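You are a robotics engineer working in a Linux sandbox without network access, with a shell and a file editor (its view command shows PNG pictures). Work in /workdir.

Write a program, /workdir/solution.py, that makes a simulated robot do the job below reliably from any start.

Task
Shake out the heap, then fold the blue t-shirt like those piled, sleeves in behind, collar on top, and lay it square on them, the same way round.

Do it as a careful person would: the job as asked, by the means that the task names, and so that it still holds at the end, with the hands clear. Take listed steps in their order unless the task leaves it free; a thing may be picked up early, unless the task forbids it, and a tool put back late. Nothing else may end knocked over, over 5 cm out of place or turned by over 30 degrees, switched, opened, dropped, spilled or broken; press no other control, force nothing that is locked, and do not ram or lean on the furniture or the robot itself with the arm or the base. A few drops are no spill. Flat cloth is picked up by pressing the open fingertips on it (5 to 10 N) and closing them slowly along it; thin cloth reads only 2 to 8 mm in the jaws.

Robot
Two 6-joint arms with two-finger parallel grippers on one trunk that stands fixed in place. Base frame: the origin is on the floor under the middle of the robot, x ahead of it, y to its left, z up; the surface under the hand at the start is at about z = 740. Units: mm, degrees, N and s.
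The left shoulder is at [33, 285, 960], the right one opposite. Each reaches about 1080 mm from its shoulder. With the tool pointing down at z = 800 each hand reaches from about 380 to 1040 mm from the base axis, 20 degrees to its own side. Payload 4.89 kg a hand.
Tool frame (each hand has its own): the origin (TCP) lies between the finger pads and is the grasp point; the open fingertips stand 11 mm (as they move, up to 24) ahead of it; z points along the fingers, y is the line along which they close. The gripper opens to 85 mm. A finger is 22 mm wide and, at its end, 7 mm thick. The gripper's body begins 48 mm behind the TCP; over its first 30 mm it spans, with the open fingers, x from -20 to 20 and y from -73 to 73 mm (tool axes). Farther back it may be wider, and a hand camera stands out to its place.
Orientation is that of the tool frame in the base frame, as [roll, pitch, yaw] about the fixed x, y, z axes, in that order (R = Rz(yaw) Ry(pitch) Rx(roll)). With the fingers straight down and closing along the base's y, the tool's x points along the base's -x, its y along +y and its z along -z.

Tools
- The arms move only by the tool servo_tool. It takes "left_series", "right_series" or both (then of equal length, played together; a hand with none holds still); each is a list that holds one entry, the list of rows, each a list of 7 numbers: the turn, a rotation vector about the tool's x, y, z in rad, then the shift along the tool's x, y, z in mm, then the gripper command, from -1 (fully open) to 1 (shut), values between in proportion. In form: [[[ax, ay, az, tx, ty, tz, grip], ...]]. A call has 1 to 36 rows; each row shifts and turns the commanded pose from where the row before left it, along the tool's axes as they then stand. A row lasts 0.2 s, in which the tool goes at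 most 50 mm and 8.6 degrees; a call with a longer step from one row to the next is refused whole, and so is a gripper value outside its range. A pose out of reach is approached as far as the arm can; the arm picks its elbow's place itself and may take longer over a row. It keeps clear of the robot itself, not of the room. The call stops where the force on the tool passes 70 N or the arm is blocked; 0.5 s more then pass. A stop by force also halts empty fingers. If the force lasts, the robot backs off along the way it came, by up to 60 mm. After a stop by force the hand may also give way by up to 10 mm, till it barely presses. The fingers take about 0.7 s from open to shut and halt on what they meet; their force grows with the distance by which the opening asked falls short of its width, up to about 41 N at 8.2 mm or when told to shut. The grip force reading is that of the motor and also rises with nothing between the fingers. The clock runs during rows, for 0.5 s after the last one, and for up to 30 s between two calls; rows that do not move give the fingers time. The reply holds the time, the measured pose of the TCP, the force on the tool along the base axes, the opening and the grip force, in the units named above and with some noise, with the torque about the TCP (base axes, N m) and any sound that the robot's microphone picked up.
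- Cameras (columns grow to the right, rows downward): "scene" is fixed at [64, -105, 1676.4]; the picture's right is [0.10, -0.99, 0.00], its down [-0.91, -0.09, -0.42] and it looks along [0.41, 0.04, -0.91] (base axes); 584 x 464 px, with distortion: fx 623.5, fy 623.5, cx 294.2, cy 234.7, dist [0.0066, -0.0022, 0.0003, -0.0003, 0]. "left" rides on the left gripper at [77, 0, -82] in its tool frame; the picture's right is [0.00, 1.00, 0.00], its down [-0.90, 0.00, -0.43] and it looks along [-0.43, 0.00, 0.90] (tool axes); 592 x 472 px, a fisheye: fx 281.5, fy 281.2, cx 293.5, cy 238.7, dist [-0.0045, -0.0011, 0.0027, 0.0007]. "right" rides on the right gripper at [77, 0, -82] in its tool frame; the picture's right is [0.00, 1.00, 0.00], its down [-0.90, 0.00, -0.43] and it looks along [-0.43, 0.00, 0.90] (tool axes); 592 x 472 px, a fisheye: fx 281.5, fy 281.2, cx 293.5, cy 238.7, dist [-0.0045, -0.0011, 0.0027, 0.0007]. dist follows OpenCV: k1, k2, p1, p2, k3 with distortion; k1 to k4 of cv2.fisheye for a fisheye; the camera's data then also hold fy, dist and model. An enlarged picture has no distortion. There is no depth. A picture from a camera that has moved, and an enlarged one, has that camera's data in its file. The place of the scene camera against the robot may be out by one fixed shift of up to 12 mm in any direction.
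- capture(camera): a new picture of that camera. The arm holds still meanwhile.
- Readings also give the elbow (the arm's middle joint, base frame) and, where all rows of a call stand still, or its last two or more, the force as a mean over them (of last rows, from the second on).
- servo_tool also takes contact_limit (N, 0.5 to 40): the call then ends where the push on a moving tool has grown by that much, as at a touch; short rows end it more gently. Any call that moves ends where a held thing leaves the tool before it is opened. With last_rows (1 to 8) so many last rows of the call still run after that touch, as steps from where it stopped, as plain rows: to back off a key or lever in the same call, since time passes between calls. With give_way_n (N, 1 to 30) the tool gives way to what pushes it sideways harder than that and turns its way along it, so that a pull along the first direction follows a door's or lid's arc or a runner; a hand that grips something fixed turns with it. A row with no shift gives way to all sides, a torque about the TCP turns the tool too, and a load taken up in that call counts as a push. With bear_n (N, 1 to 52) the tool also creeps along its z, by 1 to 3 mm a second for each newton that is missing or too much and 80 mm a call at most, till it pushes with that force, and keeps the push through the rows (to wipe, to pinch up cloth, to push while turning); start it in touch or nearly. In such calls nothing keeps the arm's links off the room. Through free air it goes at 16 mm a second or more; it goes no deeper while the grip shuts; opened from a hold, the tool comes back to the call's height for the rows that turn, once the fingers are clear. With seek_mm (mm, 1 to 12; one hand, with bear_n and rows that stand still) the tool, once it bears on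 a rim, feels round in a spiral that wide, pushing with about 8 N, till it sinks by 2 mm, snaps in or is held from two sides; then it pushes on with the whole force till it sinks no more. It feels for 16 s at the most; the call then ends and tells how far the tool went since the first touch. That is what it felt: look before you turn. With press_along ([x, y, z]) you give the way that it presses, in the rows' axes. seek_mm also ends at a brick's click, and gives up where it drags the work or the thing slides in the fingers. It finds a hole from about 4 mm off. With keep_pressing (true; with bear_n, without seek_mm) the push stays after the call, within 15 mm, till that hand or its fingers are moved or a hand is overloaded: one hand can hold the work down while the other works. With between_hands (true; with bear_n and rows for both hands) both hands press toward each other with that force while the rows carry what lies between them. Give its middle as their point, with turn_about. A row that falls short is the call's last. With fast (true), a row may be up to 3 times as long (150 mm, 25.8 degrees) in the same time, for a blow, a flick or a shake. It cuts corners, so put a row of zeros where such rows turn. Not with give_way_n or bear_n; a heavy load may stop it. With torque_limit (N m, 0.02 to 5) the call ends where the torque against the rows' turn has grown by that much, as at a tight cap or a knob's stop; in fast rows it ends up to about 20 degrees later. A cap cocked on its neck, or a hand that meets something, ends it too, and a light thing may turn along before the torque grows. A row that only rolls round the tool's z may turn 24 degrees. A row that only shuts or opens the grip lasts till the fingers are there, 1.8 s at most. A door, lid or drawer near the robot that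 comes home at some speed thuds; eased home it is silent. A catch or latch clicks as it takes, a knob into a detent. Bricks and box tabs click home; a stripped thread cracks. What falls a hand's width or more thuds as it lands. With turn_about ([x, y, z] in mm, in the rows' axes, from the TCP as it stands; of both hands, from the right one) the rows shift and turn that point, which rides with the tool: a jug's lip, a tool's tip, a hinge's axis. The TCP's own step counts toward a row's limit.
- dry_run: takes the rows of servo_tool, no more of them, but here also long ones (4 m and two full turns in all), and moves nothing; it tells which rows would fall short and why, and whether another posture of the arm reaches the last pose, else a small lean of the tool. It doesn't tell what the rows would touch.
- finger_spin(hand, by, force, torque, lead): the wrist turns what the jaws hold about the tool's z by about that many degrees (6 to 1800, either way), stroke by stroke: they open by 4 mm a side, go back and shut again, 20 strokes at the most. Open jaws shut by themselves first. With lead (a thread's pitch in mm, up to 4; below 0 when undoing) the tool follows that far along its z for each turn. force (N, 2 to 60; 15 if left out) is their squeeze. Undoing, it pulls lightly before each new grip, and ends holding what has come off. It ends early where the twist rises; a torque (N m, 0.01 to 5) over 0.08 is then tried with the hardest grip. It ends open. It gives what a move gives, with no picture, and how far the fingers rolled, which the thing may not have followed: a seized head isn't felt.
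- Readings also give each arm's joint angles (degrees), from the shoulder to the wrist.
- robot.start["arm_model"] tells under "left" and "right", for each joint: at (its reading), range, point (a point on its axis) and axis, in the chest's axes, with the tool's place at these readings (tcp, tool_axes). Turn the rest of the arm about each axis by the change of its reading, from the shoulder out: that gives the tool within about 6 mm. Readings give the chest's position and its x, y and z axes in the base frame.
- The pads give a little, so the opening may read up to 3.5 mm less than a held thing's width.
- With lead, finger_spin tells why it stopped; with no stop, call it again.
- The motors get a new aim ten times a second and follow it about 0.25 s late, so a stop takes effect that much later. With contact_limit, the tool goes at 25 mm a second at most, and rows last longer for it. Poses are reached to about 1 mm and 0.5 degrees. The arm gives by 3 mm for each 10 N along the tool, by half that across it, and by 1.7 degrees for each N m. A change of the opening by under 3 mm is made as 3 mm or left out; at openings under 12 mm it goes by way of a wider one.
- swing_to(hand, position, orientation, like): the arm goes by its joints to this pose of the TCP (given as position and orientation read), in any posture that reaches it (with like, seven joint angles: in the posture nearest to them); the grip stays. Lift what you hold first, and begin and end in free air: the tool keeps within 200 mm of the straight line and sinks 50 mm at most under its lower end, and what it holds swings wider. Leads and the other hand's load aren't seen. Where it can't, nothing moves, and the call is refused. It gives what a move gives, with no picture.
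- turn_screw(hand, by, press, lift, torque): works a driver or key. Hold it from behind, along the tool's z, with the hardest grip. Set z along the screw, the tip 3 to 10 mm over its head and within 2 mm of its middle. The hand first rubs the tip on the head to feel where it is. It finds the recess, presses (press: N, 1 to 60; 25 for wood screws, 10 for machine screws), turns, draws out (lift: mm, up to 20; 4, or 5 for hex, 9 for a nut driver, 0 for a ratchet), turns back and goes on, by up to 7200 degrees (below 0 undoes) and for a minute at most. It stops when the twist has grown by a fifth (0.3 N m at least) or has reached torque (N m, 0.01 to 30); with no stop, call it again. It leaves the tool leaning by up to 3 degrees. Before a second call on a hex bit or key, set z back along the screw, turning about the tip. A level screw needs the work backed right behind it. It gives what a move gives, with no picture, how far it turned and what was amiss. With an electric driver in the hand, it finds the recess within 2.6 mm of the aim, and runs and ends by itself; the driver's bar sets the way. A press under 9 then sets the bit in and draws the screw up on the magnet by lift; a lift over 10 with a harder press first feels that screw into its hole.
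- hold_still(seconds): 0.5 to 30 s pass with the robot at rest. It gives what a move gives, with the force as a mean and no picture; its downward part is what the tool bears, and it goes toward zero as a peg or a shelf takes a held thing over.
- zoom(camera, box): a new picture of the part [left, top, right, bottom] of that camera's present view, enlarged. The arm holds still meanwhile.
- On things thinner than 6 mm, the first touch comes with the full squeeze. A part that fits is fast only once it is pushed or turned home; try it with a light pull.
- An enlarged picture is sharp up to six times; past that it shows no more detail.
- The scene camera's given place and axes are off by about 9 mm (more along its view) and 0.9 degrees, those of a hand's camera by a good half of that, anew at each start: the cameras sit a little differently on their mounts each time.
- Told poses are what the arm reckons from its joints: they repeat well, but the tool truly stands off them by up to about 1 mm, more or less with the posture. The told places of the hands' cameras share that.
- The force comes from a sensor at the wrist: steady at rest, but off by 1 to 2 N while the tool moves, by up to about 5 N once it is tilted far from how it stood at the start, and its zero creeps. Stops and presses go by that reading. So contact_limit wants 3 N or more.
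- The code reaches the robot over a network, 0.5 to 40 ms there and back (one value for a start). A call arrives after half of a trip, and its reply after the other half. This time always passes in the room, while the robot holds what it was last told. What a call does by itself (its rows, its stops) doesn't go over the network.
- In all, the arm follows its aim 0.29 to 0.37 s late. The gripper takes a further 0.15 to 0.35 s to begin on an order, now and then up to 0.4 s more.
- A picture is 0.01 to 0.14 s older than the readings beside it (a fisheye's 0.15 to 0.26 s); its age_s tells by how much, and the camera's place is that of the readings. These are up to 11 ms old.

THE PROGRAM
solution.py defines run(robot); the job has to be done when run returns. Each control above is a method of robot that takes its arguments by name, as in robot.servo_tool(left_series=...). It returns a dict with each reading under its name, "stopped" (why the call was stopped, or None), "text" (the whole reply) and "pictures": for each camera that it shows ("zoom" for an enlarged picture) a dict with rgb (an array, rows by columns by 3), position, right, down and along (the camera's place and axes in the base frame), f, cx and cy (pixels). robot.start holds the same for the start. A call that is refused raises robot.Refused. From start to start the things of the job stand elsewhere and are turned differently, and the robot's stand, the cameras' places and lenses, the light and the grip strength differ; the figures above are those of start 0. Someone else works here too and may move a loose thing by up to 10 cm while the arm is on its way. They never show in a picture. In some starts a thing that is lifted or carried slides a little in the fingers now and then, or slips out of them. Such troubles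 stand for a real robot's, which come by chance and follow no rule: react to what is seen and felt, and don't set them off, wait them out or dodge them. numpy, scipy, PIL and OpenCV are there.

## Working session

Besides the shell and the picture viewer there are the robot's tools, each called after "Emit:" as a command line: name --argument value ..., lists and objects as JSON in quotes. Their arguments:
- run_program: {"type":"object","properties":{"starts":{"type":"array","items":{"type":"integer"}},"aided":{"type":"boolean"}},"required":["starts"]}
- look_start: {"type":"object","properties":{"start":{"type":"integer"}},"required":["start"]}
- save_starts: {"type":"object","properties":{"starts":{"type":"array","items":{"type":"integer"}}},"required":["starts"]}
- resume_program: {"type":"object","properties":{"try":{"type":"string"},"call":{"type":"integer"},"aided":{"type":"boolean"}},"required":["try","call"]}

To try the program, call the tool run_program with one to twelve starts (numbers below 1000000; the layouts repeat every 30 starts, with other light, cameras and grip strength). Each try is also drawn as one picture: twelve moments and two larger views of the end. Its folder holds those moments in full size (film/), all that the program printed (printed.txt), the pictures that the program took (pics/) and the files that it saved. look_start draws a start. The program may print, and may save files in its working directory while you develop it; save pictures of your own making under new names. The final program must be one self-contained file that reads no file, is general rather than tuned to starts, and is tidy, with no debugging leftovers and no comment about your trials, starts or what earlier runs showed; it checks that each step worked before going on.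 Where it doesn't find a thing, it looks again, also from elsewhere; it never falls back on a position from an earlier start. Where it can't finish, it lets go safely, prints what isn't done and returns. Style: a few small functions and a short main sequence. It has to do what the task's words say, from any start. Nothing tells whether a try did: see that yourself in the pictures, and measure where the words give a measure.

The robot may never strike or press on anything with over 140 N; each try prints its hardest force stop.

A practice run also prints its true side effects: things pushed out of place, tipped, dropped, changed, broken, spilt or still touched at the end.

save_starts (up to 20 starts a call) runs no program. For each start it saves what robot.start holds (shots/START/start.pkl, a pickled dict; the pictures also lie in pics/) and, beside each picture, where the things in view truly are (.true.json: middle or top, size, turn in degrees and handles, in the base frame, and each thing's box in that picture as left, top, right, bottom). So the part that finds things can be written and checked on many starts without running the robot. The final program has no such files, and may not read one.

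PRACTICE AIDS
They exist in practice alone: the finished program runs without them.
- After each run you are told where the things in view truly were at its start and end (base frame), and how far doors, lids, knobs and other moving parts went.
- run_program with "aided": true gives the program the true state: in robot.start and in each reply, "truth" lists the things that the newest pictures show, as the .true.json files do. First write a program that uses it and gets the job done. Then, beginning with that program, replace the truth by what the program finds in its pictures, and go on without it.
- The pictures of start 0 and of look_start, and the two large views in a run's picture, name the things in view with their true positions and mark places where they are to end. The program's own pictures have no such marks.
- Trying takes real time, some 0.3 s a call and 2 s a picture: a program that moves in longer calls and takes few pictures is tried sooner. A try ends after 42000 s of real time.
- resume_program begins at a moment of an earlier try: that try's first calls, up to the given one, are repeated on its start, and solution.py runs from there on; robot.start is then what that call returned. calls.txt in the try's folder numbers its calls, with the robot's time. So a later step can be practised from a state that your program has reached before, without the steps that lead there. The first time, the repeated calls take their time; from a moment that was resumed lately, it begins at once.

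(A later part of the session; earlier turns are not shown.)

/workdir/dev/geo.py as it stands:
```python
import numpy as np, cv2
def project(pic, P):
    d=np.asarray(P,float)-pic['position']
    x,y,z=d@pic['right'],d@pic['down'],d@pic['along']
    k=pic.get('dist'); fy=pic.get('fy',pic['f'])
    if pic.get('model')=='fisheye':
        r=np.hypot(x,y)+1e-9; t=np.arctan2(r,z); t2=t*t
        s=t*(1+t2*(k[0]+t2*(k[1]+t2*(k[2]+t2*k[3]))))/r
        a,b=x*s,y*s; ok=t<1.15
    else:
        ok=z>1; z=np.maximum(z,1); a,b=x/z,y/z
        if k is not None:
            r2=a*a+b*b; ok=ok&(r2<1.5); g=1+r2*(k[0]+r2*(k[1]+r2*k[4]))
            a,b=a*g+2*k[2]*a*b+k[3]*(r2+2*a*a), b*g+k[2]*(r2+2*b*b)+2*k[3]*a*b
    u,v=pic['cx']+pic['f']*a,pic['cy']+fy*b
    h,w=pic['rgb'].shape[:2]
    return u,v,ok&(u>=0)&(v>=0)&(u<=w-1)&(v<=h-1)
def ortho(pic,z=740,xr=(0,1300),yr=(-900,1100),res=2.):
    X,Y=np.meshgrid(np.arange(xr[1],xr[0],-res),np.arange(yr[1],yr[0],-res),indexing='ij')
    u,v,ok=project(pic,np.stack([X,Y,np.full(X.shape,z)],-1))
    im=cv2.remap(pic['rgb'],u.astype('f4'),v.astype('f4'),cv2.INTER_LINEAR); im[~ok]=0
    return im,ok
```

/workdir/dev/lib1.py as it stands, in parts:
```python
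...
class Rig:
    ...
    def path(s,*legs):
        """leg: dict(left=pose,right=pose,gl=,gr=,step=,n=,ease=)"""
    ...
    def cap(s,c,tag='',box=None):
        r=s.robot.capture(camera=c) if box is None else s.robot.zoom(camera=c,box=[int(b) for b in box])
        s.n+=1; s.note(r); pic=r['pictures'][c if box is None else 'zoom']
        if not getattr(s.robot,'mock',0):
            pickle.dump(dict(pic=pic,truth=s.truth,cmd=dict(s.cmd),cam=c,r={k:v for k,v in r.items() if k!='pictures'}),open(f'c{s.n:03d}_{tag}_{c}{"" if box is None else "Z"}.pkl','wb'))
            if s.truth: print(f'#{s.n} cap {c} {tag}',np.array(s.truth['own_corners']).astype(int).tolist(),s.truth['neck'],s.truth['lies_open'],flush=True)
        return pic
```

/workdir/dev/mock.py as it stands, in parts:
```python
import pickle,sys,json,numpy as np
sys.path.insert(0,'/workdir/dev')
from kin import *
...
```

Emit:
run_program --starts '[3,13,8,20,9,19,29,5,23,25,21,27]' --aided true

```text
start 3: the program ran to its end; ended at 38 s after 27 calls; force stops 0; side effects: none; picture: runs/006_start3/film.png
truly, at the start (base frame, mm): blue works t-shirt middle [466.0, 52.0, 786.0], its own corners (two of the hem, then the upper outer ends) [[569.0, 27.0, 742.0], [535.0, 39.0, 741.0], [555.0, 107.0, 770.0], [556.0, 93.0, 744.0]], the middle of its top edge [404.0, 64.0, 819.0], 13% lying open; folded blue t-shirt middle [622.0, -337.0, 777.0], turned -103.0 degrees; folded blue t-shirt middle [637.0, -332.0, 757.0], turned -106.0 degrees; shirt board middle [618.0, -332.0, 744.0], turned -105.0 degrees
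truly, at the end (base frame, mm): blue works t-shirt middle [581.0, 275.0, 749.0], its own corners (two of the hem, then the upper outer ends) [[901.0, 101.0, 744.0], [879.0, 367.0, 747.0], [364.0, 410.0, 781.0], [348.0, 63.0, 763.0]], the middle of its top edge [452.0, 309.0, 742.0], 64% lying open; sandal leaflet middle [680.0, 784.0, 983.0], turned 0.0 degrees
start 3 hem
#1 over rows 9 t=2.6 (+2.6) real 8 | l [ 519.9  449.8 1100.1] err0/0 F[0.3, 0.4, 0.1] w85.2 gf0.0 | r [465.8  51.8 909.7] err0/0 F[0.2, 0.4, 0.7] w85.2 gf0.0 
#2 lift rows 14 t=8.2 (+5.6) real 571 | l [504.8 170.  929.2] err1/0 F[-0.5, 0.5, 3.0] w85.2 gf0.0 | r [ 649.5  134.9 1460.4] err2/0 F[-0.4, -0.2, -3.0] w8.4 gf37.6 
#5 near rows 3 t=9.6 (+1.4) real 135 | l [642.4 131.9 939.1] err1/0 F[-0.8, 0.8, 3.2] w85.2 gf0.1 
#7 swap rows 23 t=16.8 (+7.2) real 748 | l [ 643.5  135.4 1740.4] err7/0 F[-0.5, 0.0, 2.8] w2.4 gf44.0 | r [ 434.9   -9.2 1229. ] err2/0 F[0.1, -0.6, -2.7] w85.2 gf0.0 
#9 shake rows 7 t=19.2 (+2.4) real 159 | l [ 650.   132.9 1740.6] err0/0 F[-0.7, -0.4, 2.3] w2.4 gf44.1 
#12 near rows 5 t=21.8 (+2.6) real 160 | r [ 505.1   72.3 1448.5] err2/0 F[-0.1, 0.0, -1.7] w85.2 gf0.1 
span 286.0
#14 spread rows 16 t=26.9 (+5.1) real 257 | l [ 600.4  386.9 1501.2] err2/0 F[0.0, 0.6, 1.2] w2.4 gf43.0 | r [ 600.4  100.  1499.8] err0/0 F[-0.1, 0.9, -1.9] w1.9 gf41.0 
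#18 shake rows 6 t=29.9 (+3.0) real 119 | l [ 601.3  386.2 1500.2] err2/0 F[-0.5, 0.9, 1.2] w2.4 gf43.8 | r [ 601.   101.2 1499.7] err2/0 F[-0.3, 0.1, -1.6] w1.9 gf40.9 
#22 lay rows 28 t=38.0 (+8.1) real 264 | l [ 634.   442.8 1130.2] err1/0 F[0.5, 0.1, -0.3] w84.7 gf0.0 | r [ 584.9  -18.1 1132. ] err2/0 F[0.4, 0.3, -0.3] w85.2 gf0.2

start 13: the program ran to its end; ended at 41 s after 27 calls; force stops 0; side effects: none; picture: runs/006_start13/film.png
truly, at the start (base frame, mm): blue works t-shirt middle [545.0, 34.0, 786.0], its own corners (two of the hem, then the upper outer ends) [[629.0, -31.0, 742.0], [603.0, -6.0, 741.0], [649.0, 48.0, 770.0], [644.0, 35.0, 744.0]], the middle of its top edge [494.0, 70.0, 819.0], 13% lying open; folded blue t-shirt middle [631.0, -276.0, 777.0], turned -91.0 degrees; folded blue t-shirt middle [647.0, -274.0, 757.0], turned -94.0 degrees; shirt board middle [626.0, -272.0, 744.0], turned -93.0 degrees
truly, at the end (base frame, mm): blue works t-shirt middle [558.0, 503.0, 762.0], its own corners (two of the hem, then the upper outer ends) [[457.0, 547.0, 801.0], [849.0, 476.0, 755.0], [370.0, 514.0, 782.0], [648.0, 408.0, 742.0]], the middle of its top edge [499.0, 503.0, 741.0], 25% lying open; sandal leaflet middle [730.0, 884.0, 983.0], turned 0.0 degrees
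start 13 hem
#1 over rows 4 t=1.6 (+1.6) real 5 | l [ 520.   449.5 1099.6] err1/0 F[0.2, 0.0, 0.2] w85.3 gf0.0 | r [544.7  34.  910.4] err0/0 F[0.5, 0.1, 0.6] w85.3 gf0.1 
#2 lift rows 14 t=7.9 (+6.3) real 594 | l [502.9 214.5 930.1] err1/1 F[1.1, 0.2, 1.4] w85.3 gf0.1 | r [ 651.5  190.7 1459.4] err2/0 F[0.0, -1.3, -0.5] w8.1 gf35.9 
#5 near rows 2 t=9.0 (+1.1) real 85 | l [502.1 115.  913.8] err1/0 F[1.7, 0.2, 1.7] w85.3 gf0.0 
#7 swap rows 26 t=20.6 (+11.6) real 982 | l [ 649.   192.2 1739.5] err2/0 F[1.9, -1.0, 0.2] w2.7 gf4.7 | r [ 443.3   36.1 1229. ] err3/0 F[-0.6, -1.7, 1.0] w85.3 gf0.1 
#9 shake rows 7 t=22.9 (+2.3) real 127 | l [ 650.1  190.2 1740.4] err0/0 F[2.0, -1.0, -0.2] w2.7 gf4.6 
#12 near rows 6 t=25.7 (+2.8) real 109 | r [ 666.    49.5 1403.1] err2/0 F[0.0, -1.5, 1.1] w85.3 gf0.0 
span 335.0
#14 spread rows 16 t=30.6 (+4.9) real 226 | l [ 599.9  471.4 1500. ] err0/0 F[0.6, -0.4, -0.7] w2.7 gf5.0 | r [ 600.1  135.7 1499.9] err1/0 F[0.0, -1.0, 0.9] w0.0 gf28.8 
#18 shake rows 6 t=33.4 (+2.8) real 99 | l [ 601.1  471.8 1499.9] err2/0 F[0.6, 0.1, -0.6] w2.7 gf5.1 | r [ 601.   137.8 1499.5] err2/0 F[0.1, -1.3, 0.8] w0.0 gf28.4 
#22 lay rows 27 t=40.4 (+7.0) real 219 | l [ 660.1  504.7 1130.9] err1/0 F[0.3, 0.2, 0.3] w85.3 gf0.0 | r [ 610.4   43.5 1131.3] err1/0 F[-0.2, -0.4, 0.5] w85.3 gf0.0

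start 8: the program ran to its end; ended at 41 s after 27 calls; force stops 0; side effects: none; picture: runs/006_start8/film.png
truly, at the start (base frame, mm): blue works t-shirt middle [456.0, 23.0, 786.0], its own corners (two of the hem, then the upper outer ends) [[553.0, -23.0, 742.0], [522.0, -4.0, 741.0], [555.0, 59.0, 770.0], [553.0, 45.0, 744.0]], the middle of its top edge [399.0, 46.0, 819.0], 12% lying open; folded blue t-shirt middle [636.0, -359.0, 777.0], turned -76.0 degrees; folded blue t-shirt middle [649.0, -348.0, 757.0], turned -79.0 degrees; shirt board middle [631.0, -357.0, 744.0], turned -78.0 degrees
truly, at the end (base frame, mm): blue works t-shirt middle [844.0, 210.0, 769.0], its own corners (two of the hem, then the upper outer ends) [[854.0, 301.0, 765.0], [940.0, 209.0, 780.0], [711.0, 216.0, 744.0], [735.0, 227.0, 755.0]], the middle of its top edge [717.0, 165.0, 762.0], 17% lying open; sandal leaflet middle [730.0, 784.0, 983.0], turned 0.0 degrees
start 8 hem
#1 over rows 8 t=2.2 (+2.2) real 6 | l [ 519.6  449.9 1100.3] err1/0 F[-0.2, 0.0, -0.1] w85.1 gf0.1 | r [455.4  23.5 910.1] err1/0 F[0.3, 0.7, -0.6] w85.1 gf0.2 
#2 lift rows 14 t=8.3 (+6.1) real 625 | l [506.8 152.4 929.8] err1/0 F[1.4, 2.0, 0.6] w85.1 gf0.1 | r [ 649.5  109.3 1459.9] err2/0 F[-1.7, 3.0, -4.0] w8.8 gf24.9 
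#5 near rows 5 t=9.9 (+1.6) real 164 | l [ 678.4  100.3 1089.1] err1/0 F[1.3, 2.3, 0.9] w85.1 gf0.0 
#7 swap rows 22 t=18.1 (+8.2) real 1113 | l [ 646.8  112.8 1740.5] err4/1 F[3.2, 1.9, 0.5] w4.5 gf24.7 | r [ 430.6  -25.7 1228.5] err3/0 F[-1.9, 2.5, -2.3] w84.8 gf0.1 
#9 shake rows 7 t=21.3 (+3.2) real 302 | l [ 649.7  110.8 1739.6] err1/0 F[3.0, 2.1, 0.7] w4.5 gf25.0 
#12 near rows 8 t=24.4 (+3.1) real 238 | r [ 611.8   69.5 1624.3] err3/0 F[-1.9, 3.2, -1.8] w84.8 gf0.0 
span 112.0
#14 spread rows 17 t=30.8 (+6.4) real 387 | l [ 599.6  268.3 1501.2] err9/5 F[6.3, -36.9, 7.5] w4.0 gf24.7 | r [ 595.7  177.6 1488.9] err17/6 F[-6.5, 39.6, -4.3] w8.0 gf24.7 
#18 shake rows 6 t=32.7 (+1.9) real 99 | l [ 604.2  278.4 1499.2] err5/5 F[11.7, -27.4, 6.0] w4.0 gf24.5 | r [ 602.   163.1 1503. ] err3/7 F[-11.3, 29.5, -3.8] w8.8 gf24.0 
#22 lay rows 28 t=40.8 (+8.1) real 316 | l [ 682.2  433.4 1132.5] err13/1 F[0.0, 0.5, -1.0] w84.8 gf0.1 | r [ 631.5  -46.4 1135. ] err9/2 F[-0.6, 0.6, -0.6] w85.1 gf0.1

start 20: the program crashed; ended at 31 s after 18 calls; force stops 0; side effects: ts shirt is still touched; picture: runs/006_start20/film.png
truly, at the start (base frame, mm): blue works t-shirt middle [524.0, -74.0, 786.0], its own corners (two of the hem, then the upper outer ends) [[627.0, -102.0, 742.0], [594.0, -89.0, 741.0], [615.0, -21.0, 770.0], [616.0, -35.0, 744.0]], the middle of its top edge [464.0, -60.0, 819.0], 12% lying open; folded blue t-shirt middle [633.0, -411.0, 777.0], turned -83.0 degrees; folded blue t-shirt middle [647.0, -398.0, 757.0], turned -85.0 degrees; shirt board middle [628.0, -408.0, 744.0], turned -84.0 degrees
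truly, at the end (base frame, mm): blue works t-shirt middle [623.0, 248.0, 1165.0], its own corners (two of the hem, then the upper outer ends) [[529.0, 277.0, 1220.0], [637.0, 220.0, 1548.0], [709.0, 276.0, 1022.0], [641.0, 184.0, 849.0]], the middle of its top edge [646.0, 289.0, 908.0], 8% lying open
 r [ 501.7    9.1 1435.8] err1/0 F[-3.2, -1.3, -1.3] w85.3 gf0.0 
span 299.0
#14 spread rows 16 t=30.6 (+4.1) real 175 | l [ 612.1  229.9 1560.1] err108/23 F[-2.1, 2.9, -2.1] w2.9 gf4.5 | r [ 595.1   51.8 1480.8] err38/31 F[-2.5, -0.7, -1.3] w0.0 gf19.0 stopped in row 12 (right hand): the held thing left the tool; the commanded pose is now the measured one
time: 30.6
left_position: [612.1, 229.9, 1560.1]
left_orientation: [-122.1, -16.5, -85.2]
left_force: [-2.1, 2.9, -2.1]
left_torque: [-0.12, -0.21, -0.28]
left_grip_width: 2.9
left_grasp_force: 4.5
left_joint angles: [6.0, -2.6, 0.0, 59.7, 116.4, 90.5, 109.6]
left_elbow: [40.0, 415.2, 1385.0]
right_position: [595.1, 51.8, 1480.8]
right_orientation: [129.6, 0.5, 121.1]
right_force: [-2.5, -0.7, -1.3]
right_torque: [0.15, -0.38, -0.01]
right_grip_width: 0.0
right_grasp_force: 19.0
right_joint angles: [30.6, 14.4, 0.0, 47.2, 112.0, 90.0, 89.3]
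right_elbow: [146.9, -360.0, 1371.9]
left joints allow a turn about the tool's z of: [280.0, -60.0]
right joints allow a turn about the tool's z of: [80.0, -260.0]
chest position: [0.2, -0.1, 959.7]
chest axes: [[1.0, 0.0001, 0.0], [-0.0001, 1.0, 0.0], [0.0, 0.0, 1.0]]
stopped in row 12 (right hand): the held thing left the tool; the commanded pose is now the measured one
Traceback (most recent call last):
  File "solution.py", line 142, in run
    g.go(dict(**both(x0+40,Z-100),n=1),dict(**both(x0,Z),n=1),dict(**both(x0+40,Z-100),n=1),dict(**both(x0,Z),n=1),dict(**both(x0,Z+1),n=2),tag='shake')
    ~~~~^^^^^^^^^^^^^^^^^^^^^^^^^^^^^^^^^^^^^^^^^^^^^^^^^^^^^^^^^^^^^^^^^^^^^^^^^^^^^^^^^^^^^^^^^^^^^^^^^^^^^^^^^^^^^^^^^^^^^^^^^^^^^^^^^^^^^^^^^^^^^^^^
  File "solution.py", line 63, in go
    return s.play({h:seq[h] for h in used},tag,**kw)
           ~~~~~~^^^^^^^^^^^^^^^^^^^^^^^^^^^^^^^^^^^
  File "solution.py", line 68, in play
    s.r=s.robot.servo_tool(**{h+'_series':[s.rows(h,q[i:i+36])] for h,q in seq.items()},**kw)
        ~~~~~~~~~~~~~~~~~~^^^^^^^^^^^^^^^^^^^^^^^^^^^^^^^^^^^^^^^^^^^^^^^^^^^^^^^^^^^^^^^^^^^
Refused: row 1 steps farther than a row can; nothing moved

start 9: the program ran to its end; ended at 40 s after 27 calls; force stops 0; side effects: none; picture: runs/006_start9/film.png
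truly, at the start (base frame, mm): blue works t-shirt middle [538.0, 156.0, 786.0], its own corners (two of the hem, then the upper outer ends) [[614.0, 80.0, 742.0], [591.0, 109.0, 741.0], [643.0, 157.0, 770.0], [637.0, 144.0, 744.0]], the middle of its top edge [492.0, 198.0, 819.0], 12% lying open; folded blue t-shirt middle [652.0, -205.0, 777.0], turned -88.0 degrees; folded blue t-shirt middle [669.0, -199.0, 757.0], turned -91.0 degrees; shirt board middle [648.0, -201.0, 744.0], turned -89.0 degrees
truly, at the end (base frame, mm): blue works t-shirt middle [662.0, 209.0, 771.0], its own corners (two of the hem, then the upper outer ends) [[755.0, 376.0, 742.0], [633.0, 347.0, 742.0], [773.0, 196.0, 745.0], [549.0, 109.0, 750.0]], the middle of its top edge [755.0, 175.0, 771.0], 17% lying open; sandal leaflet middle [780.0, 934.0, 983.0], turned 0.0 degrees
start 9 diag
#1 over rows 6 t=2.2 (+2.2) real 7 | l [ 520.1  449.3 1099.5] err1/0 F[-0.5, -0.4, 0.2] w85.2 gf0.0 | r [537.5 156.4 909.4] err1/0 F[-0.6, 0.0, 0.4] w85.2 gf0.0 
#2 lift rows 14 t=8.3 (+6.1) real 643 | l [502.5 214.5 929.8] err1/1 F[0.0, -6.0, -2.0] w85.2 gf0.1 | r [ 651.1  189.4 1460.3] err1/0 F[-0.9, 1.8, -2.9] w10.0 gf32.1 
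#5 near rows 4 t=10.0 (+1.7) real 178 | l [ 664.2  230.  1079.7] err1/0 F[-0.1, -6.9, -2.6] w85.2 gf0.0 
#7 swap rows 20 t=19.6 (+9.6) real 1131 | l [ 650.1  189.3 1739.1] err1/0 F[-0.9, -8.6, -3.9] w3.6 gf33.5 | r [442.6  33.9 950.6] err1/0 F[-0.6, 1.8, -0.8] w85.2 gf0.0 
#9 shake rows 7 t=21.9 (+2.3) real 208 | l [ 650.2  190.2 1741. ] err1/0 F[-1.3, -7.9, -4.0] w3.6 gf33.4 
#12 near rows 8 t=24.3 (+2.4) real 156 | r [ 604.3  100.6 1311.8] err1/0 F[-1.4, 2.5, -1.3] w85.2 gf0.1 
span 422.0
#14 spread rows 19 t=31.6 (+7.3) real 384 | l [ 598.4  594.9 1329.6] err2/0 F[0.5, -5.9, -1.9] w3.6 gf34.1 | r [ 600.   174.8 1330. ] err1/1 F[-0.3, 1.9, -1.5] w7.2 gf19.5 
#18 shake rows 6 t=33.6 (+2.0) real 71 | l [ 600.2  595.6 1330.6] err1/0 F[0.2, -5.3, -1.6] w3.6 gf33.5 | r [ 600.   173.1 1331.3] err1/0 F[-0.6, 1.0, -1.4] w7.2 gf19.1 
#22 lay rows 25 t=40.0 (+6.4) real 216 | l [ 730.   585.3 1130.6] err1/0 F[0.2, -0.6, -0.1] w84.8 gf0.1 | r [ 679.9  125.5 1131. ] err1/0 F[-0.7, 0.3, 0.3] w85.2 gf0.0

start 19: the program ran to its end; ended at 35 s after 27 calls; force stops 0; side effects: ts shirt is still touched; picture: runs/006_start19/film.png
truly, at the start (base frame, mm): blue works t-shirt middle [534.0, -61.0, 786.0], its own corners (two of the hem, then the upper outer ends) [[632.0, -102.0, 742.0], [601.0, -84.0, 741.0], [630.0, -20.0, 770.0], [629.0, -34.0, 744.0]], the middle of its top edge [475.0, -40.0, 819.0], 12% lying open; folded blue t-shirt middle [656.0, -354.0, 777.0], turned -99.0 degrees; folded blue t-shirt middle [671.0, -353.0, 757.0], turned -102.0 degrees; shirt board middle [652.0, -349.0, 744.0], turned -100.0 degrees
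truly, at the end (base frame, mm): blue works t-shirt middle [572.0, 205.0, 853.0], its own corners (two of the hem, then the upper outer ends) [[540.0, 321.0, 749.0], [595.0, 552.0, 989.0], [384.0, 340.0, 741.0], [596.0, -67.0, 1021.0]], the middle of its top edge [534.0, -8.0, 742.0], 29% lying open; sandal leaflet middle [730.0, 784.0, 983.0], turned 0.0 degrees; folded blue t-shirt middle [656.0, -354.0, 777.0], turned -99.0 degrees; folded blue t-shirt middle [671.0, -353.0, 757.0], turned -102.0 degrees; shirt board middle [652.0, -349.0, 744.0], turned -100.0 degrees; stamp leaflet middle [280.0, 784.0, 983.0], turned 0.0 degrees
start 19 diag
#1 over rows 6 t=1.9 (+1.9) real 6 | l [ 519.9  450.3 1099.7] err0/0 F[-0.2, 0.5, 0.3] w85.2 gf0.1 | r [534.1 -60.1 911. ] err1/0 F[0.5, 0.4, -0.2] w85.2 gf0.1 
#2 lift rows 14 t=8.6 (+6.7) real 688 | l [505.  156.2 929.6] err1/0 F[-0.6, 2.0, 0.0] w85.2 gf0.0 | r [ 648.7  113.7 1460.2] err3/0 F[2.0, 1.5, -1.1] w8.8 gf23.0 
#5 near rows 2 t=9.7 (+1.1) real 97 | l [597.4 133.4 936.4] err1/0 F[-1.3, 3.0, 0.3] w85.2 gf0.0 
#7 swap rows 25 t=17.7 (+8.0) real 832 | l [ 649.9  115.6 1740.1] err0/0 F[-0.6, 3.5, -0.3] w1.5 gf27.7 | r [430.9 -23.6 949.7] err0/0 F[2.7, 1.2, 0.4] w85.2 gf0.1 
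#9 shake rows 7 t=20.0 (+2.3) real 144 | l [ 651.6  115.9 1740.1] err2/0 F[-0.6, 4.1, -0.4] w1.5 gf28.0 
#12 near rows 3 t=21.4 (+1.4) real 77 | r [ 500.1  -34.2 1079.9] err1/0 F[2.3, 1.5, 0.6] w85.2 gf0.1 
span 657.0
#14 spread rows 19 t=30.6 (+9.2) real 490 | l [ 600.6  564.3 1330.4] err1/0 F[-1.6, 0.1, 0.2] w1.5 gf27.5 | r [ 599.3  -92.2 1330.1] err1/0 F[0.7, 1.8, -0.3] w4.5 gf9.1 
#18 shake rows 6 t=32.7 (+2.1) real 84 | l [ 600.2  564.3 1331.7] err1/0 F[-1.1, -0.2, 0.1] w1.5 gf27.8 | r [ 599.8  -92.  1331.4] err1/0 F[0.5, 0.8, -0.2] w4.5 gf9.4 
#22 lay rows 24 t=35.3 (+2.6) real 119 | l [ 589.6  565.  1027.1] err191/90 F[-2.6, 0.4, 3.6] w1.5 gf27.6 | r [ 590.9  -89.5 1024.5] err132/90 F[-2.8, 2.2, 2.5] w4.5 gf8.9 stopped in row 11 (left hand): the arm was blocked; the commanded pose is now the measured one
time: 35.3
left_position: [589.6, 565.0, 1027.1]
left_orientation: [-172.0, 4.8, -89.6]
left_force: [-2.6, 0.4, 3.6]
left_torque: [-0.13, -0.26, -0.03]
left_grip_width: 1.5
left_grasp_force: 27.6
left_joint angles: [-28.9, 4.2, 0.0, 106.0, 119.4, 90.5, 61.0]
left_elbow: [91.1, 429.1, 1384.0]
right_position: [590.9, -89.5, 1024.5]
right_orientation: [171.1, -3.0, 90.6]
right_force: [-2.8, 2.2, 2.5]
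right_torque: [-0.17, -0.2, -0.01]
right_grip_width: 4.5
right_grasp_force: 8.9
right_joint angles: [19.3, 14.2, 0.0, 94.7, 118.1, 89.9, 109.0]
right_elbow: [156.9, -379.1, 1372.0]
left joints allow a turn about the tool's z of: [230.0, -110.0]
right joints allow a turn about the tool's z of: [60.0, -280.0]
the left forearm leant on something, up to 99 N
chest position: [-2.6, 0.6, 960.0]
chest axes: [[1.0, 0.0011, 0.0036], [-0.0011, 1.0, -0.0007], [-0.0036, 0.0007, 1.0]]
stops so far: 1
stopped in row 11 (left hand): the arm was blocked; the commanded pose is now the measured one

start 29: the program ran to its end; ended at 36 s after 27 calls; force stops 0; side effects: none; picture: runs/006_start29/film.png
truly, at the start (base frame, mm): blue works t-shirt middle [478.0, 27.0, 786.0], its own corners (two of the hem, then the upper outer ends) [[566.0, -34.0, 742.0], [538.0, -10.0, 741.0], [581.0, 46.0, 770.0], [578.0, 33.0, 744.0]], the middle of its top edge [426.0, 60.0, 819.0], 13% lying open; folded blue t-shirt middle [562.0, -308.0, 777.0], turned -85.0 degrees; folded blue t-shirt middle [576.0, -297.0, 757.0], turned -87.0 degrees; shirt board middle [557.0, -304.0, 744.0], turned -86.0 degrees
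truly, at the end (base frame, mm): blue works t-shirt middle [713.0, 248.0, 754.0], its own corners (two of the hem, then the upper outer ends) [[585.0, 358.0, 742.0], [806.0, 664.0, 754.0], [541.0, 314.0, 746.0], [802.0, -58.0, 765.0]], the middle of its top edge [708.0, 37.0, 771.0], 38% lying open; sandal leaflet middle [730.0, 884.0, 983.0], turned 0.0 degrees
start 29 diag
#1 over rows 5 t=1.7 (+1.7) real 5 | l [ 520.1  449.8 1100.5] err1/0 F[0.0, -0.4, 0.5] w85.2 gf0.1 | r [477.1  27.8 909.9] err1/0 F[0.3, 0.4, 0.4] w85.2 gf0.1 
#2 lift rows 14 t=6.9 (+5.2) real 519 | l [502.9 192.6 928.7] err1/1 F[0.9, -0.6, 1.1] w85.2 gf0.0 | r [ 650.8  160.9 1460.3] err1/0 F[1.0, 1.3, -3.1] w8.0 gf40.5 
#5 near rows 2 t=8.1 (+1.2) real 96 | l [606.3 208.6 901.8] err1/0 F[0.2, -1.2, -0.1] w85.2 gf0.0 
#7 swap rows 24 t=15.4 (+7.3) real 737 | l [ 647.9  163.7 1740.3] err3/0 F[0.1, -2.4, -0.6] w2.4 gf43.0 | r [437.2  12.6 950.5] err1/0 F[1.1, 0.8, -1.5] w85.2 gf0.0 
#9 shake rows 7 t=17.8 (+2.4) real 175 | l [ 650.2  162.4 1741.1] err1/0 F[0.5, -2.1, -1.6] w2.4 gf42.8 
#12 near rows 5 t=19.6 (+1.8) real 122 | r [ 647.4  121.7 1094.7] err1/0 F[0.4, 1.1, -1.7] w85.2 gf0.0 
span 641.0
#14 spread rows 20 t=27.5 (+7.9) real 554 | l [ 599.5  602.  1329.4] err1/0 F[0.3, -2.2, -0.1] w2.4 gf42.4 | r [ 599.8  -37.3 1328.6] err2/0 F[-0.1, 1.7, -2.0] w2.4 gf42.9 
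#18 shake rows 6 t=29.5 (+2.0) real 108 | l [ 600.1  602.5 1330.4] err1/0 F[0.6, -1.7, -1.8] w2.4 gf42.7 | r [ 599.8  -38.4 1330.2] err1/0 F[0.0, 1.7, -1.7] w2.4 gf43.1 
#22 lay rows 24 t=35.7 (+6.2) real 262 | l [ 680.2  481.7 1129.6] err1/0 F[0.7, -0.1, -0.5] w85.2 gf0.1 | r [ 630.6   21.1 1131. ] err1/0 F[0.6, 0.1, -0.8] w85.2 gf0.1

start 5: the program ran to its end; ended at 37 s after 27 calls; force stops 0; side effects: none; picture: runs/006_start5/film.png
truly, at the start (base frame, mm): blue works t-shirt middle [662.0, 38.0, 786.0], its own corners (two of the hem, then the upper outer ends) [[756.0, -13.0, 742.0], [726.0, 8.0, 741.0], [762.0, 69.0, 770.0], [760.0, 55.0, 744.0]], the middle of its top edge [606.0, 65.0, 819.0], 12% lying open; folded blue t-shirt middle [685.0, -319.0, 777.0], turned -79.0 degrees; folded blue t-shirt middle [698.0, -305.0, 757.0], turned -81.0 degrees; shirt board middle [680.0, -316.0, 744.0], turned -80.0 degrees
truly, at the end (base frame, mm): blue works t-shirt middle [701.0, 279.0, 746.0], its own corners (two of the hem, then the upper outer ends) [[664.0, 417.0, 742.0], [898.0, 651.0, 763.0], [464.0, 417.0, 741.0], [851.0, -71.0, 762.0]], the middle of its top edge [516.0, 75.0, 743.0], 67% lying open
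start 5 diag
#1 over rows 6 t=1.8 (+1.8) real 5 | l [ 519.2  449.6 1099.5] err1/0 F[-0.1, 0.9, 0.1] w85.3 gf0.1 | r [661.9  38.2 910.1] err0/0 F[0.3, 0.4, 0.2] w85.3 gf0.0 
#2 lift rows 14 t=8.6 (+6.8) real 604 | l [502.7 184.  930.6] err1/0 F[-3.2, -0.2, 1.4] w85.3 gf0.1 | r [ 649.3  152.1 1460.1] err1/0 F[0.3, 3.0, -2.9] w8.5 gf23.6 
#5 near rows 2 t=9.6 (+1.0) real 86 | l [591.6 198.5 892.9] err1/1 F[-3.9, 0.1, 2.0] w85.3 gf0.1 
#7 swap rows 24 t=17.3 (+7.7) real 674 | l [ 649.2  150.6 1739.7] err1/0 F[-5.4, 1.0, 1.0] w2.4 gf23.8 | r [437.2   2.3 950. ] err1/0 F[0.5, 2.7, -0.2] w85.3 gf0.1 
#9 shake rows 7 t=19.5 (+2.2) real 139 | l [ 649.8  151.1 1740.9] err0/0 F[-5.4, 0.2, 0.8] w2.4 gf24.2 
#12 near rows 4 t=20.9 (+1.4) real 91 | r [ 576.    35.9 1094.9] err1/0 F[0.3, 3.2, -1.1] w85.3 gf0.0 
span 641.0
#14 spread rows 19 t=26.9 (+6.0) real 323 | l [ 602.1  591.6 1329.6] err2/0 F[-0.5, -0.9, -1.1] w2.4 gf23.9 | r [ 599.6  -49.7 1329. ] err1/0 F[0.4, 2.8, -1.1] w1.7 gf23.5 
#18 shake rows 6 t=29.6 (+2.7) real 104 | l [ 599.4  591.2 1331.2] err1/0 F[-1.5, 0.0, -0.1] w2.4 gf23.7 | r [ 600.7  -49.5 1330.5] err1/0 F[0.3, 2.1, -1.0] w1.7 gf23.8 
#22 lay rows 24 t=36.9 (+7.3) real 248 | l [ 771.1  471.9 1129.6] err1/0 F[-0.6, 0.0, 0.1] w85.3 gf0.2 | r [ 720.    11.1 1130.4] err0/0 F[0.7, -0.3, -0.3] w85.3 gf0.1

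start 23: the program ran to its end; ended at 25 s after 16 calls; force stops 0; side effects: ts shirt is still touched; picture: runs/006_start23/film.png
truly, at the start (base frame, mm): blue works t-shirt middle [536.0, -70.0, 786.0], its own corners (two of the hem, then the upper outer ends) [[632.0, -117.0, 742.0], [602.0, -97.0, 741.0], [635.0, -35.0, 770.0], [633.0, -49.0, 744.0]], the middle of its top edge [479.0, -46.0, 819.0], 12% lying open; folded blue t-shirt middle [658.0, -343.0, 777.0], turned -99.0 degrees; folded blue t-shirt middle [674.0, -342.0, 757.0], turned -102.0 degrees; shirt board middle [654.0, -339.0, 744.0], turned -101.0 degrees
truly, at the end (base frame, mm): blue works t-shirt middle [609.0, 222.0, 765.0], its own corners (two of the hem, then the upper outer ends) [[628.0, 249.0, 742.0], [737.0, 520.0, 763.0], [509.0, 150.0, 793.0], [522.0, -87.0, 745.0]], the middle of its top edge [492.0, 178.0, 746.0], 29% lying open; sandal leaflet middle [730.0, 784.0, 983.0], turned 0.0 degrees
start 23 drag
#1 over rows 7 t=2.1 (+2.1) real 6 | l [ 520.4  450.1 1100.4] err1/0 F[0.4, 0.2, -0.4] w85.1 gf0.0 | r [536.4 -69.8 910.2] err0/0 F[0.1, 0.7, 0.0] w85.1 gf0.0 
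#2 lift rows 14 t=8.1 (+6.0) real 607 | l [506.4 164.  930.6] err2/0 F[0.3, 1.2, 2.1] w85.1 gf0.1 | r [ 648.5  124.8 1461.4] err3/0 F[-4.1, -0.4, 0.0] w7.0 gf34.8 
#5 near rows 3 t=9.4 (+1.3) real 128 | l [626.  212.7 921.8] err1/0 F[0.2, 0.5, 2.6] w85.1 gf0.0 
#7 swap rows 23 t=16.9 (+7.5) real 741 | l [ 646.8  126.9 1739.3] err3/0 F[0.4, 1.5, 1.7] w1.9 gf39.6 | r [ 435.2  -15.6 1229.1] err3/0 F[-4.2, -0.7, 1.7] w85.1 gf0.1 
#9 shake rows 7 t=19.2 (+2.3) real 157 | l [ 649.9  126.4 1740.6] err1/0 F[0.1, 1.4, 1.7] w1.9 gf39.6 
#12 drag rows 22 t=25.3 (+6.1) real 382 | l [740.  526.  799.9] err1/0 F[0.0, -0.2, 0.1] w1.9 gf39.5 | r [ 619.8  -53.5 1129.2] err1/0 F[0.4, 0.1, 0.2] w85.1 gf0.0

start 25: the program ran to its end; ended at 27 s after 16 calls; force stops 0; side effects: ts shirt is still touched; picture: runs/006_start25/film.png
truly, at the start (base frame, mm): blue works t-shirt middle [556.0, 79.0, 786.0], its own corners (two of the hem, then the upper outer ends) [[631.0, 3.0, 742.0], [609.0, 32.0, 741.0], [661.0, 80.0, 770.0], [655.0, 67.0, 744.0]], the middle of its top edge [510.0, 121.0, 819.0], 13% lying open; folded blue t-shirt middle [680.0, -337.0, 777.0], turned -77.0 degrees; folded blue t-shirt middle [693.0, -325.0, 757.0], turned -80.0 degrees; shirt board middle [675.0, -334.0, 744.0], turned -79.0 degrees
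truly, at the end (base frame, mm): blue works t-shirt middle [730.0, 366.0, 765.0], its own corners (two of the hem, then the upper outer ends) [[804.0, 522.0, 778.0], [809.0, 619.0, 745.0], [651.0, 202.0, 741.0], [626.0, 273.0, 741.0]], the middle of its top edge [599.0, 152.0, 743.0], 25% lying open; sandal leaflet middle [780.0, 834.0, 983.0], turned 0.0 degrees
start 25 drag
#1 over rows 8 t=2.4 (+2.4) real 7 | l [ 520.1  449.9 1100. ] err0/0 F[0.0, -0.2, -0.3] w85.1 gf0.1 | r [555.8  79.1 910.5] err1/0 F[0.6, 0.0, -0.3] w85.1 gf0.1 
#2 lift rows 14 t=8.2 (+5.8) real 543 | l [504.7 169.9 929.6] err0/0 F[1.4, 2.8, 7.1] w85.1 gf0.1 | r [ 650.3  131.1 1460.4] err2/0 F[-0.3, -3.1, -0.8] w10.3 gf24.9 
#5 near rows 4 t=9.6 (+1.4) real 163 | l [ 658.3  166.5 1081.6] err1/0 F[1.3, 3.6, 8.3] w85.1 gf0.1 
#7 swap rows 21 t=18.2 (+8.6) real 1081 | l [ 645.3  132.3 1739.5] err5/0 F[2.3, 5.1, 9.2] w3.4 gf26.8 | r [ 433.7  -11.9 1230.2] err1/0 F[0.2, -2.8, 1.1] w85.1 gf0.0 
#9 shake rows 7 t=20.5 (+2.3) real 191 | l [ 650.9  133.3 1740.7] err1/0 F[2.4, 4.8, 9.2] w3.4 gf27.4 
#12 drag rows 22 t=26.4 (+5.9) real 419 | l [800.1 532.8 801.5] err2/0 F[-0.5, -0.3, -0.8] w3.4 gf26.7 | r [ 679.8  -47.6 1131.4] err2/1 F[0.1, 0.2, -0.1] w85.1 gf0.2

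start 21: the program ran to its end; ended at 25 s after 16 calls; force stops 0; side effects: ts shirt is still touched; picture: runs/006_start21/film.png
truly, at the start (base frame, mm): blue works t-shirt middle [488.0, 72.0, 786.0], its own corners (two of the hem, then the upper outer ends) [[592.0, 50.0, 742.0], [558.0, 61.0, 741.0], [575.0, 130.0, 770.0], [577.0, 116.0, 744.0]], the middle of its top edge [426.0, 81.0, 819.0], 12% lying open; folded blue t-shirt middle [500.0, -349.0, 777.0], turned -96.0 degrees; folded blue t-shirt middle [516.0, -351.0, 757.0], turned -99.0 degrees; shirt board middle [496.0, -345.0, 744.0], turned -97.0 degrees
truly, at the end (base frame, mm): blue works t-shirt middle [546.0, 164.0, 760.0], its own corners (two of the hem, then the upper outer ends) [[497.0, 217.0, 773.0], [692.0, 523.0, 774.0], [526.0, 116.0, 747.0], [384.0, -108.0, 743.0]], the middle of its top edge [460.0, 24.0, 752.0], 37% lying open; sandal leaflet middle [680.0, 834.0, 983.0], turned 0.0 degrees
start 21 drag
#1 over rows 6 t=1.9 (+1.9) real 7 | l [ 519.5  449.9 1099.9] err1/0 F[0.0, -0.4, -0.6] w85.2 gf0.1 | r [487.3  72.  910. ] err1/0 F[1.0, 0.1, 0.6] w85.2 gf0.1 
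#2 lift rows 14 t=8.2 (+6.3) real 541 | l [505.1 160.9 929.3] err1/0 F[0.4, -1.2, 1.5] w85.2 gf0.1 | r [ 649.7  119.4 1460.6] err2/0 F[1.4, -0.3, -0.1] w7.9 gf25.5 
#5 near rows 2 t=9.4 (+1.2) real 96 | l [602.7 144.1 914.4] err1/0 F[-0.4, -1.6, 1.5] w85.2 gf0.1 
#7 swap rows 24 t=17.5 (+8.1) real 703 | l [ 647.3  119.3 1740.2] err3/0 F[-0.8, -1.7, 0.2] w1.7 gf26.0 | r [ 430.3  -19.9 1230.1] err1/0 F[2.0, -0.6, 1.3] w84.7 gf0.0 
#9 shake rows 7 t=19.9 (+2.4) real 108 | l [ 650.2  121.8 1741.2] err1/0 F[-0.5, -2.1, 0.0] w1.7 gf26.3 
#12 drag rows 22 t=25.2 (+5.3) real 295 | l [700.9 522.8 800.3] err2/0 F[-0.6, -1.3, -0.2] w1.7 gf25.9 | r [ 579.2  -58.8 1129.7] err1/0 F[0.8, -0.1, 0.7] w84.7 gf0.0

start 27: the program ran to its end; ended at 29 s after 16 calls; force stops 0; side effects: ts shirt is still touched; picture: runs/006_start27/film.png
truly, at the start (base frame, mm): blue works t-shirt middle [441.0, -71.0, 786.0], its own corners (two of the hem, then the upper outer ends) [[548.0, -82.0, 742.0], [512.0, -74.0, 741.0], [522.0, -4.0, 770.0], [526.0, -18.0, 744.0]], the middle of its top edge [379.0, -67.0, 819.0], 12% lying open; folded blue t-shirt middle [540.0, -422.0, 777.0], turned -95.0 degrees; folded blue t-shirt middle [556.0, -425.0, 757.0], turned -98.0 degrees; shirt board middle [536.0, -417.0, 744.0], turned -97.0 degrees
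truly, at the end (base frame, mm): blue works t-shirt middle [553.0, 121.0, 757.0], its own corners (two of the hem, then the upper outer ends) [[551.0, 153.0, 780.0], [691.0, 431.0, 767.0], [592.0, 95.0, 741.0], [323.0, -42.0, 743.0]], the middle of its top edge [482.0, -105.0, 742.0], 37% lying open; sandal leaflet middle [680.0, 784.0, 983.0], turned 0.0 degrees
start 27 drag
#1 over rows 7 t=2.2 (+2.2) real 6 | l [ 520.   449.6 1100.1] err0/0 F[0.4, -0.6, -0.5] w85.2 gf0.1 | r [440.5 -71.3 910.8] err1/0 F[0.5, 0.3, -0.5] w85.2 gf0.0 
#2 lift rows 15 t=8.8 (+6.6) real 699 | l [512.1 102.  930. ] err2/0 F[-0.5, 0.2, -0.3] w85.2 gf0.1 | r [ 648.8   49.9 1459.7] err2/0 F[0.5, 0.8, -2.2] w9.2 gf18.6 
#5 near rows 2 t=10.0 (+1.2) real 113 | l [589.7  58.5 939.5] err1/1 F[-0.2, -0.2, -0.2] w85.2 gf0.1 
#7 swap rows 24 t=20.6 (+10.6) real 1081 | l [ 646.2   49.4 1740.5] err4/0 F[0.0, 3.2, -1.5] w2.4 gf20.5 | r [ 420.6  -74.4 1230. ] err0/0 F[0.3, 1.5, 0.0] w85.2 gf0.0 
#9 shake rows 7 t=23.0 (+2.4) real 119 | l [ 649.6   48.1 1740.8] err1/0 F[-1.0, 2.3, -1.9] w2.4 gf20.9 
#12 drag rows 23 t=29.2 (+6.2) real 338 | l [696.1 445.4 799.9] err3/0 F[0.3, -0.6, -0.6] w2.4 gf21.5 | r [ 574.8 -132.7 1129.7] err1/0 F[1.0, -0.4, -0.2] w85.2 gf0.1
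```

```bash
cd /workdir; ls runs | tail -12; cat runs/*_start13/printed.txt | cut -c1-230
```

```text
006_start13
006_start19
006_start20
006_start21
006_start23
006_start25
006_start27
006_start29
006_start3
006_start5
006_start8
006_start9
start 13 hem
#1 over rows 4 t=1.6 (+1.6) real 5 | l [ 520.   449.5 1099.6] err1/0 F[0.2, 0.0, 0.2] w85.3 gf0.0 | r [544.7  34.  910.4] err0/0 F[0.5, 0.1, 0.6] w85.3 gf0.1 
#2 lift rows 14 t=7.9 (+6.3) real 594 | l [502.9 214.5 930.1] err1/1 F[1.1, 0.2, 1.4] w85.3 gf0.1 | r [ 651.5  190.7 1459.4] err2/0 F[0.0, -1.3, -0.5] w8.1 gf35.9 
#5 near rows 2 t=9.0 (+1.1) real 85 | l [502.1 115.  913.8] err1/0 F[1.7, 0.2, 1.7] w85.3 gf0.0 
#7 swap rows 26 t=20.6 (+11.6) real 982 | l [ 649.   192.2 1739.5] err2/0 F[1.9, -1.0, 0.2] w2.7 gf4.7 | r [ 443.3   36.1 1229. ] err3/0 F[-0.6, -1.7, 1.0] w85.3 gf0.1 
#9 shake rows 7 t=22.9 (+2.3) real 127 | l [ 650.1  190.2 1740.4] err0/0 F[2.0, -1.0, -0.2] w2.7 gf4.6 
#12 near rows 6 t=25.7 (+2.8) real 109 | r [ 666.    49.5 1403.1] err2/0 F[0.0, -1.5, 1.1] w85.3 gf0.0 
span 335.0
#14 spread rows 16 t=30.6 (+4.9) real 226 | l [ 599.9  471.4 1500. ] err0/0 F[0.6, -0.4, -0.7] w2.7 gf5.0 | r [ 600.1  135.7 1499.9] err1/0 F[0.0, -1.0, 0.9] w0.0 gf28.8 
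#18 shake rows 6 t=33.4 (+2.8) real 99 | l [ 601.1  471.8 1499.9] err2/0 F[0.6, 0.1, -0.6] w2.7 gf5.1 | r [ 601.   137.8 1499.5] err2/0 F[0.1, -1.3, 0.8] w0.0 gf28.4 
#22 lay rows 27 t=40.4 (+7.0) real 219 | l [ 660.1  504.7 1130.9] err1/0 F[0.3, 0.2, 0.3] w85.3 gf0.0 | r [ 610.4   43.5 1131.3] err1/0 F[-0.2, -0.4, 0.5] w85.3 gf0.0 
```

```bash
cd /workdir; cat > dev/show.py <<'E'
import pickle,glob,sys,cv2,numpy as np
sys.path.insert(0,'/workdir/dev')
from geo import *
def load(pat):
    return [pickle.load(open(f,'rb')) for f in sorted(glob.glob(pat))]
def tile(ims,cols,out='/workdir/out/m.png'):
    h=max(i.shape[0] for i in ims);w=max(i.shape[1] for i in ims)
    ims=[np.pad(i,((0,h-i.shape[0]),(0,w-i.shape[1]),(0,0))) for i in ims]
    while len(ims)%cols: ims.append(ims[0]*0)
    cv2.imwrite(out,np.vstack([np.hstack(ims[i:i+cols]) for i in range(0,len(ims),cols)]))
def label(im,t):
    im=np.ascontiguousarray(im); cv2.putText(im,str(t),(5,20),0,0.6,(0,255,255),2); return im
def marks(im,d,fn):
    if d.get('truth'):
        for i,p in enumerate(d['truth']['own_corners']+[d['truth']['neck']]):
            u,v=fn(np.array(p)); cv2.circle(im,(int(u),int(v)),4,(0,0,255),1); cv2.putText(im,'ABCDN'[i],(int(u)+4,int(v)),0,.45,(0,0,255),1)
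    return im
def top(d,res=2.,xr=(200,1100),yr=(-250,750),z=745):
    im,ok=ortho(d['pic'],z,xr,yr,res); im=im[:,:,::-1].copy()
    return marks(im,d,lambda p:((yr[1]-p[1])/res,(xr[1]-p[0])/res))
def raw(d,flip=True):
    im=d['pic']['rgb'][:,:,::-1]; h,w=im.shape[:2]
    if flip: im=im[::-1,::-1]
    def fn(p):
        u,v,_=project(d['pic'],p); return (w-1-u,h-1-v) if flip else (u,v)
    return marks(im.copy(),d,fn)
E
python3 - <<'E'
import sys; sys.path.insert(0,'dev')
from show import *
ims=[]
for s in (3,5,29,13):
    for c in ('left','right','scene'):
        d=load(f'runs/006_start{s}/c*laid_{c}.pkl')[0]; ims.append(label(top(d,1.7),f'{s} {c}'))
tile(ims,3)
E
```

```text
Traceback (most recent call last):
  File "<stdin>", line 6, in <module>
IndexError: list index out of range
```

View /workdir/out/m.png

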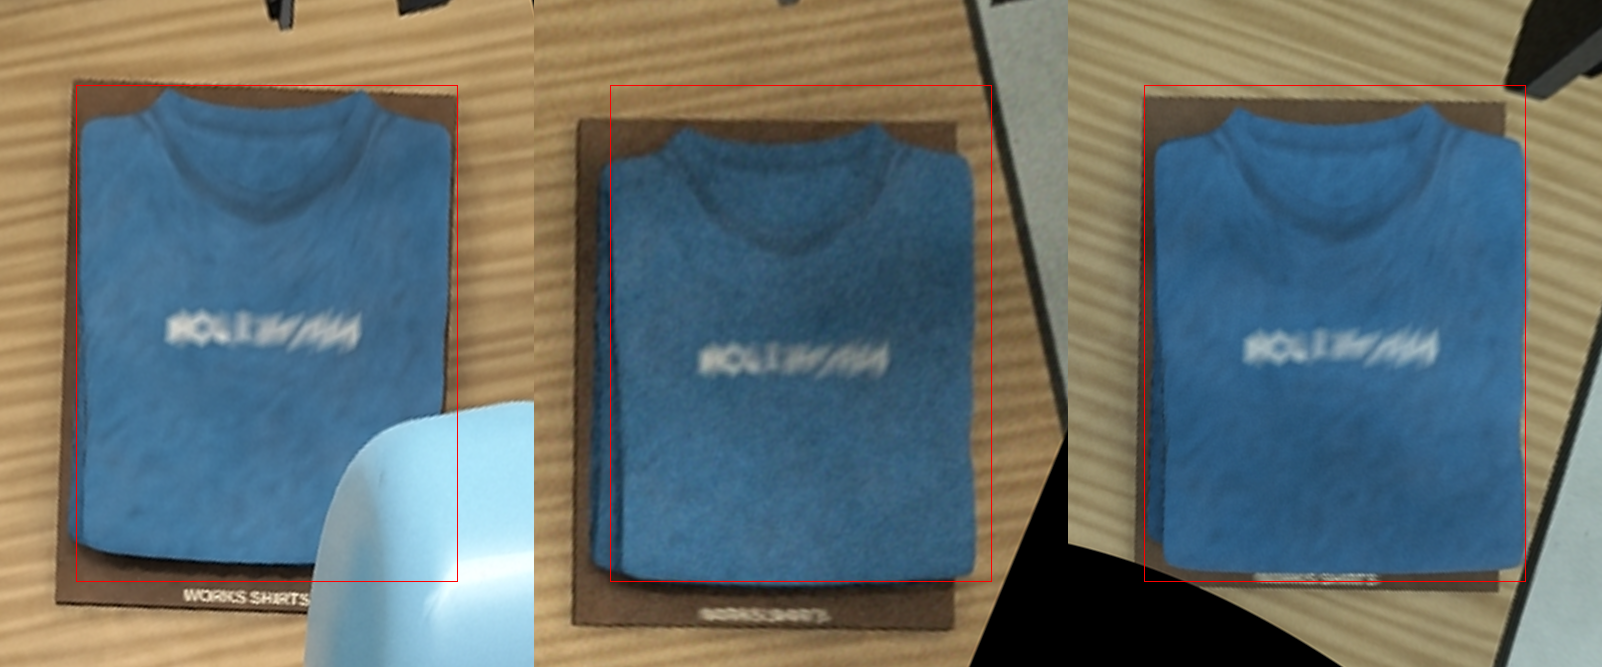

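```bash
cd /workdir; ls runs/006_start3 runs/006_start3/pics | grep -v 'json' | tr '\n' ' '; cat >> dev/show.py <<'E'
import json
def pics(run):
    out=[]
    for f in sorted(glob.glob(f'{run}/pics/*.png')):
        p={k:(np.array(v) if isinstance(v,list) else v) for k,v in json.load(open(f[:-3]+'json')).items()}
        p['rgb']=cv2.imread(f)[:,:,::-1].copy(); out.append(dict(pic=p,name=f.split('/')[-1][:-4]))
    return out
E
python3 - <<'E'
import sys; sys.path.insert(0,'dev')
from show import *
ims=[]
for s in (3,5,29):
    for d in pics(f'runs/006_start{s}')[-5:-2]: ims.append(label(top(d,1.7),f'{s} {d["name"]}'))
tile(ims,3)
E
```

```text
runs/006_start3: calls.txt film film.png pics printed.txt solution.py  runs/006_start3/pics: 000_left.png 000_right.png 000_scene.png 004_left.png 005_scene.png 007_left.png 010_right.png 012_right.png 013_scene.png 015_right.png 018_left.png 019_right.png 020_scene.png 022_left.png 023_right.png 024_scene.png 027_left.png 028_right.png 029_scene.png 030_zoom.png 031_zoom.png 
```

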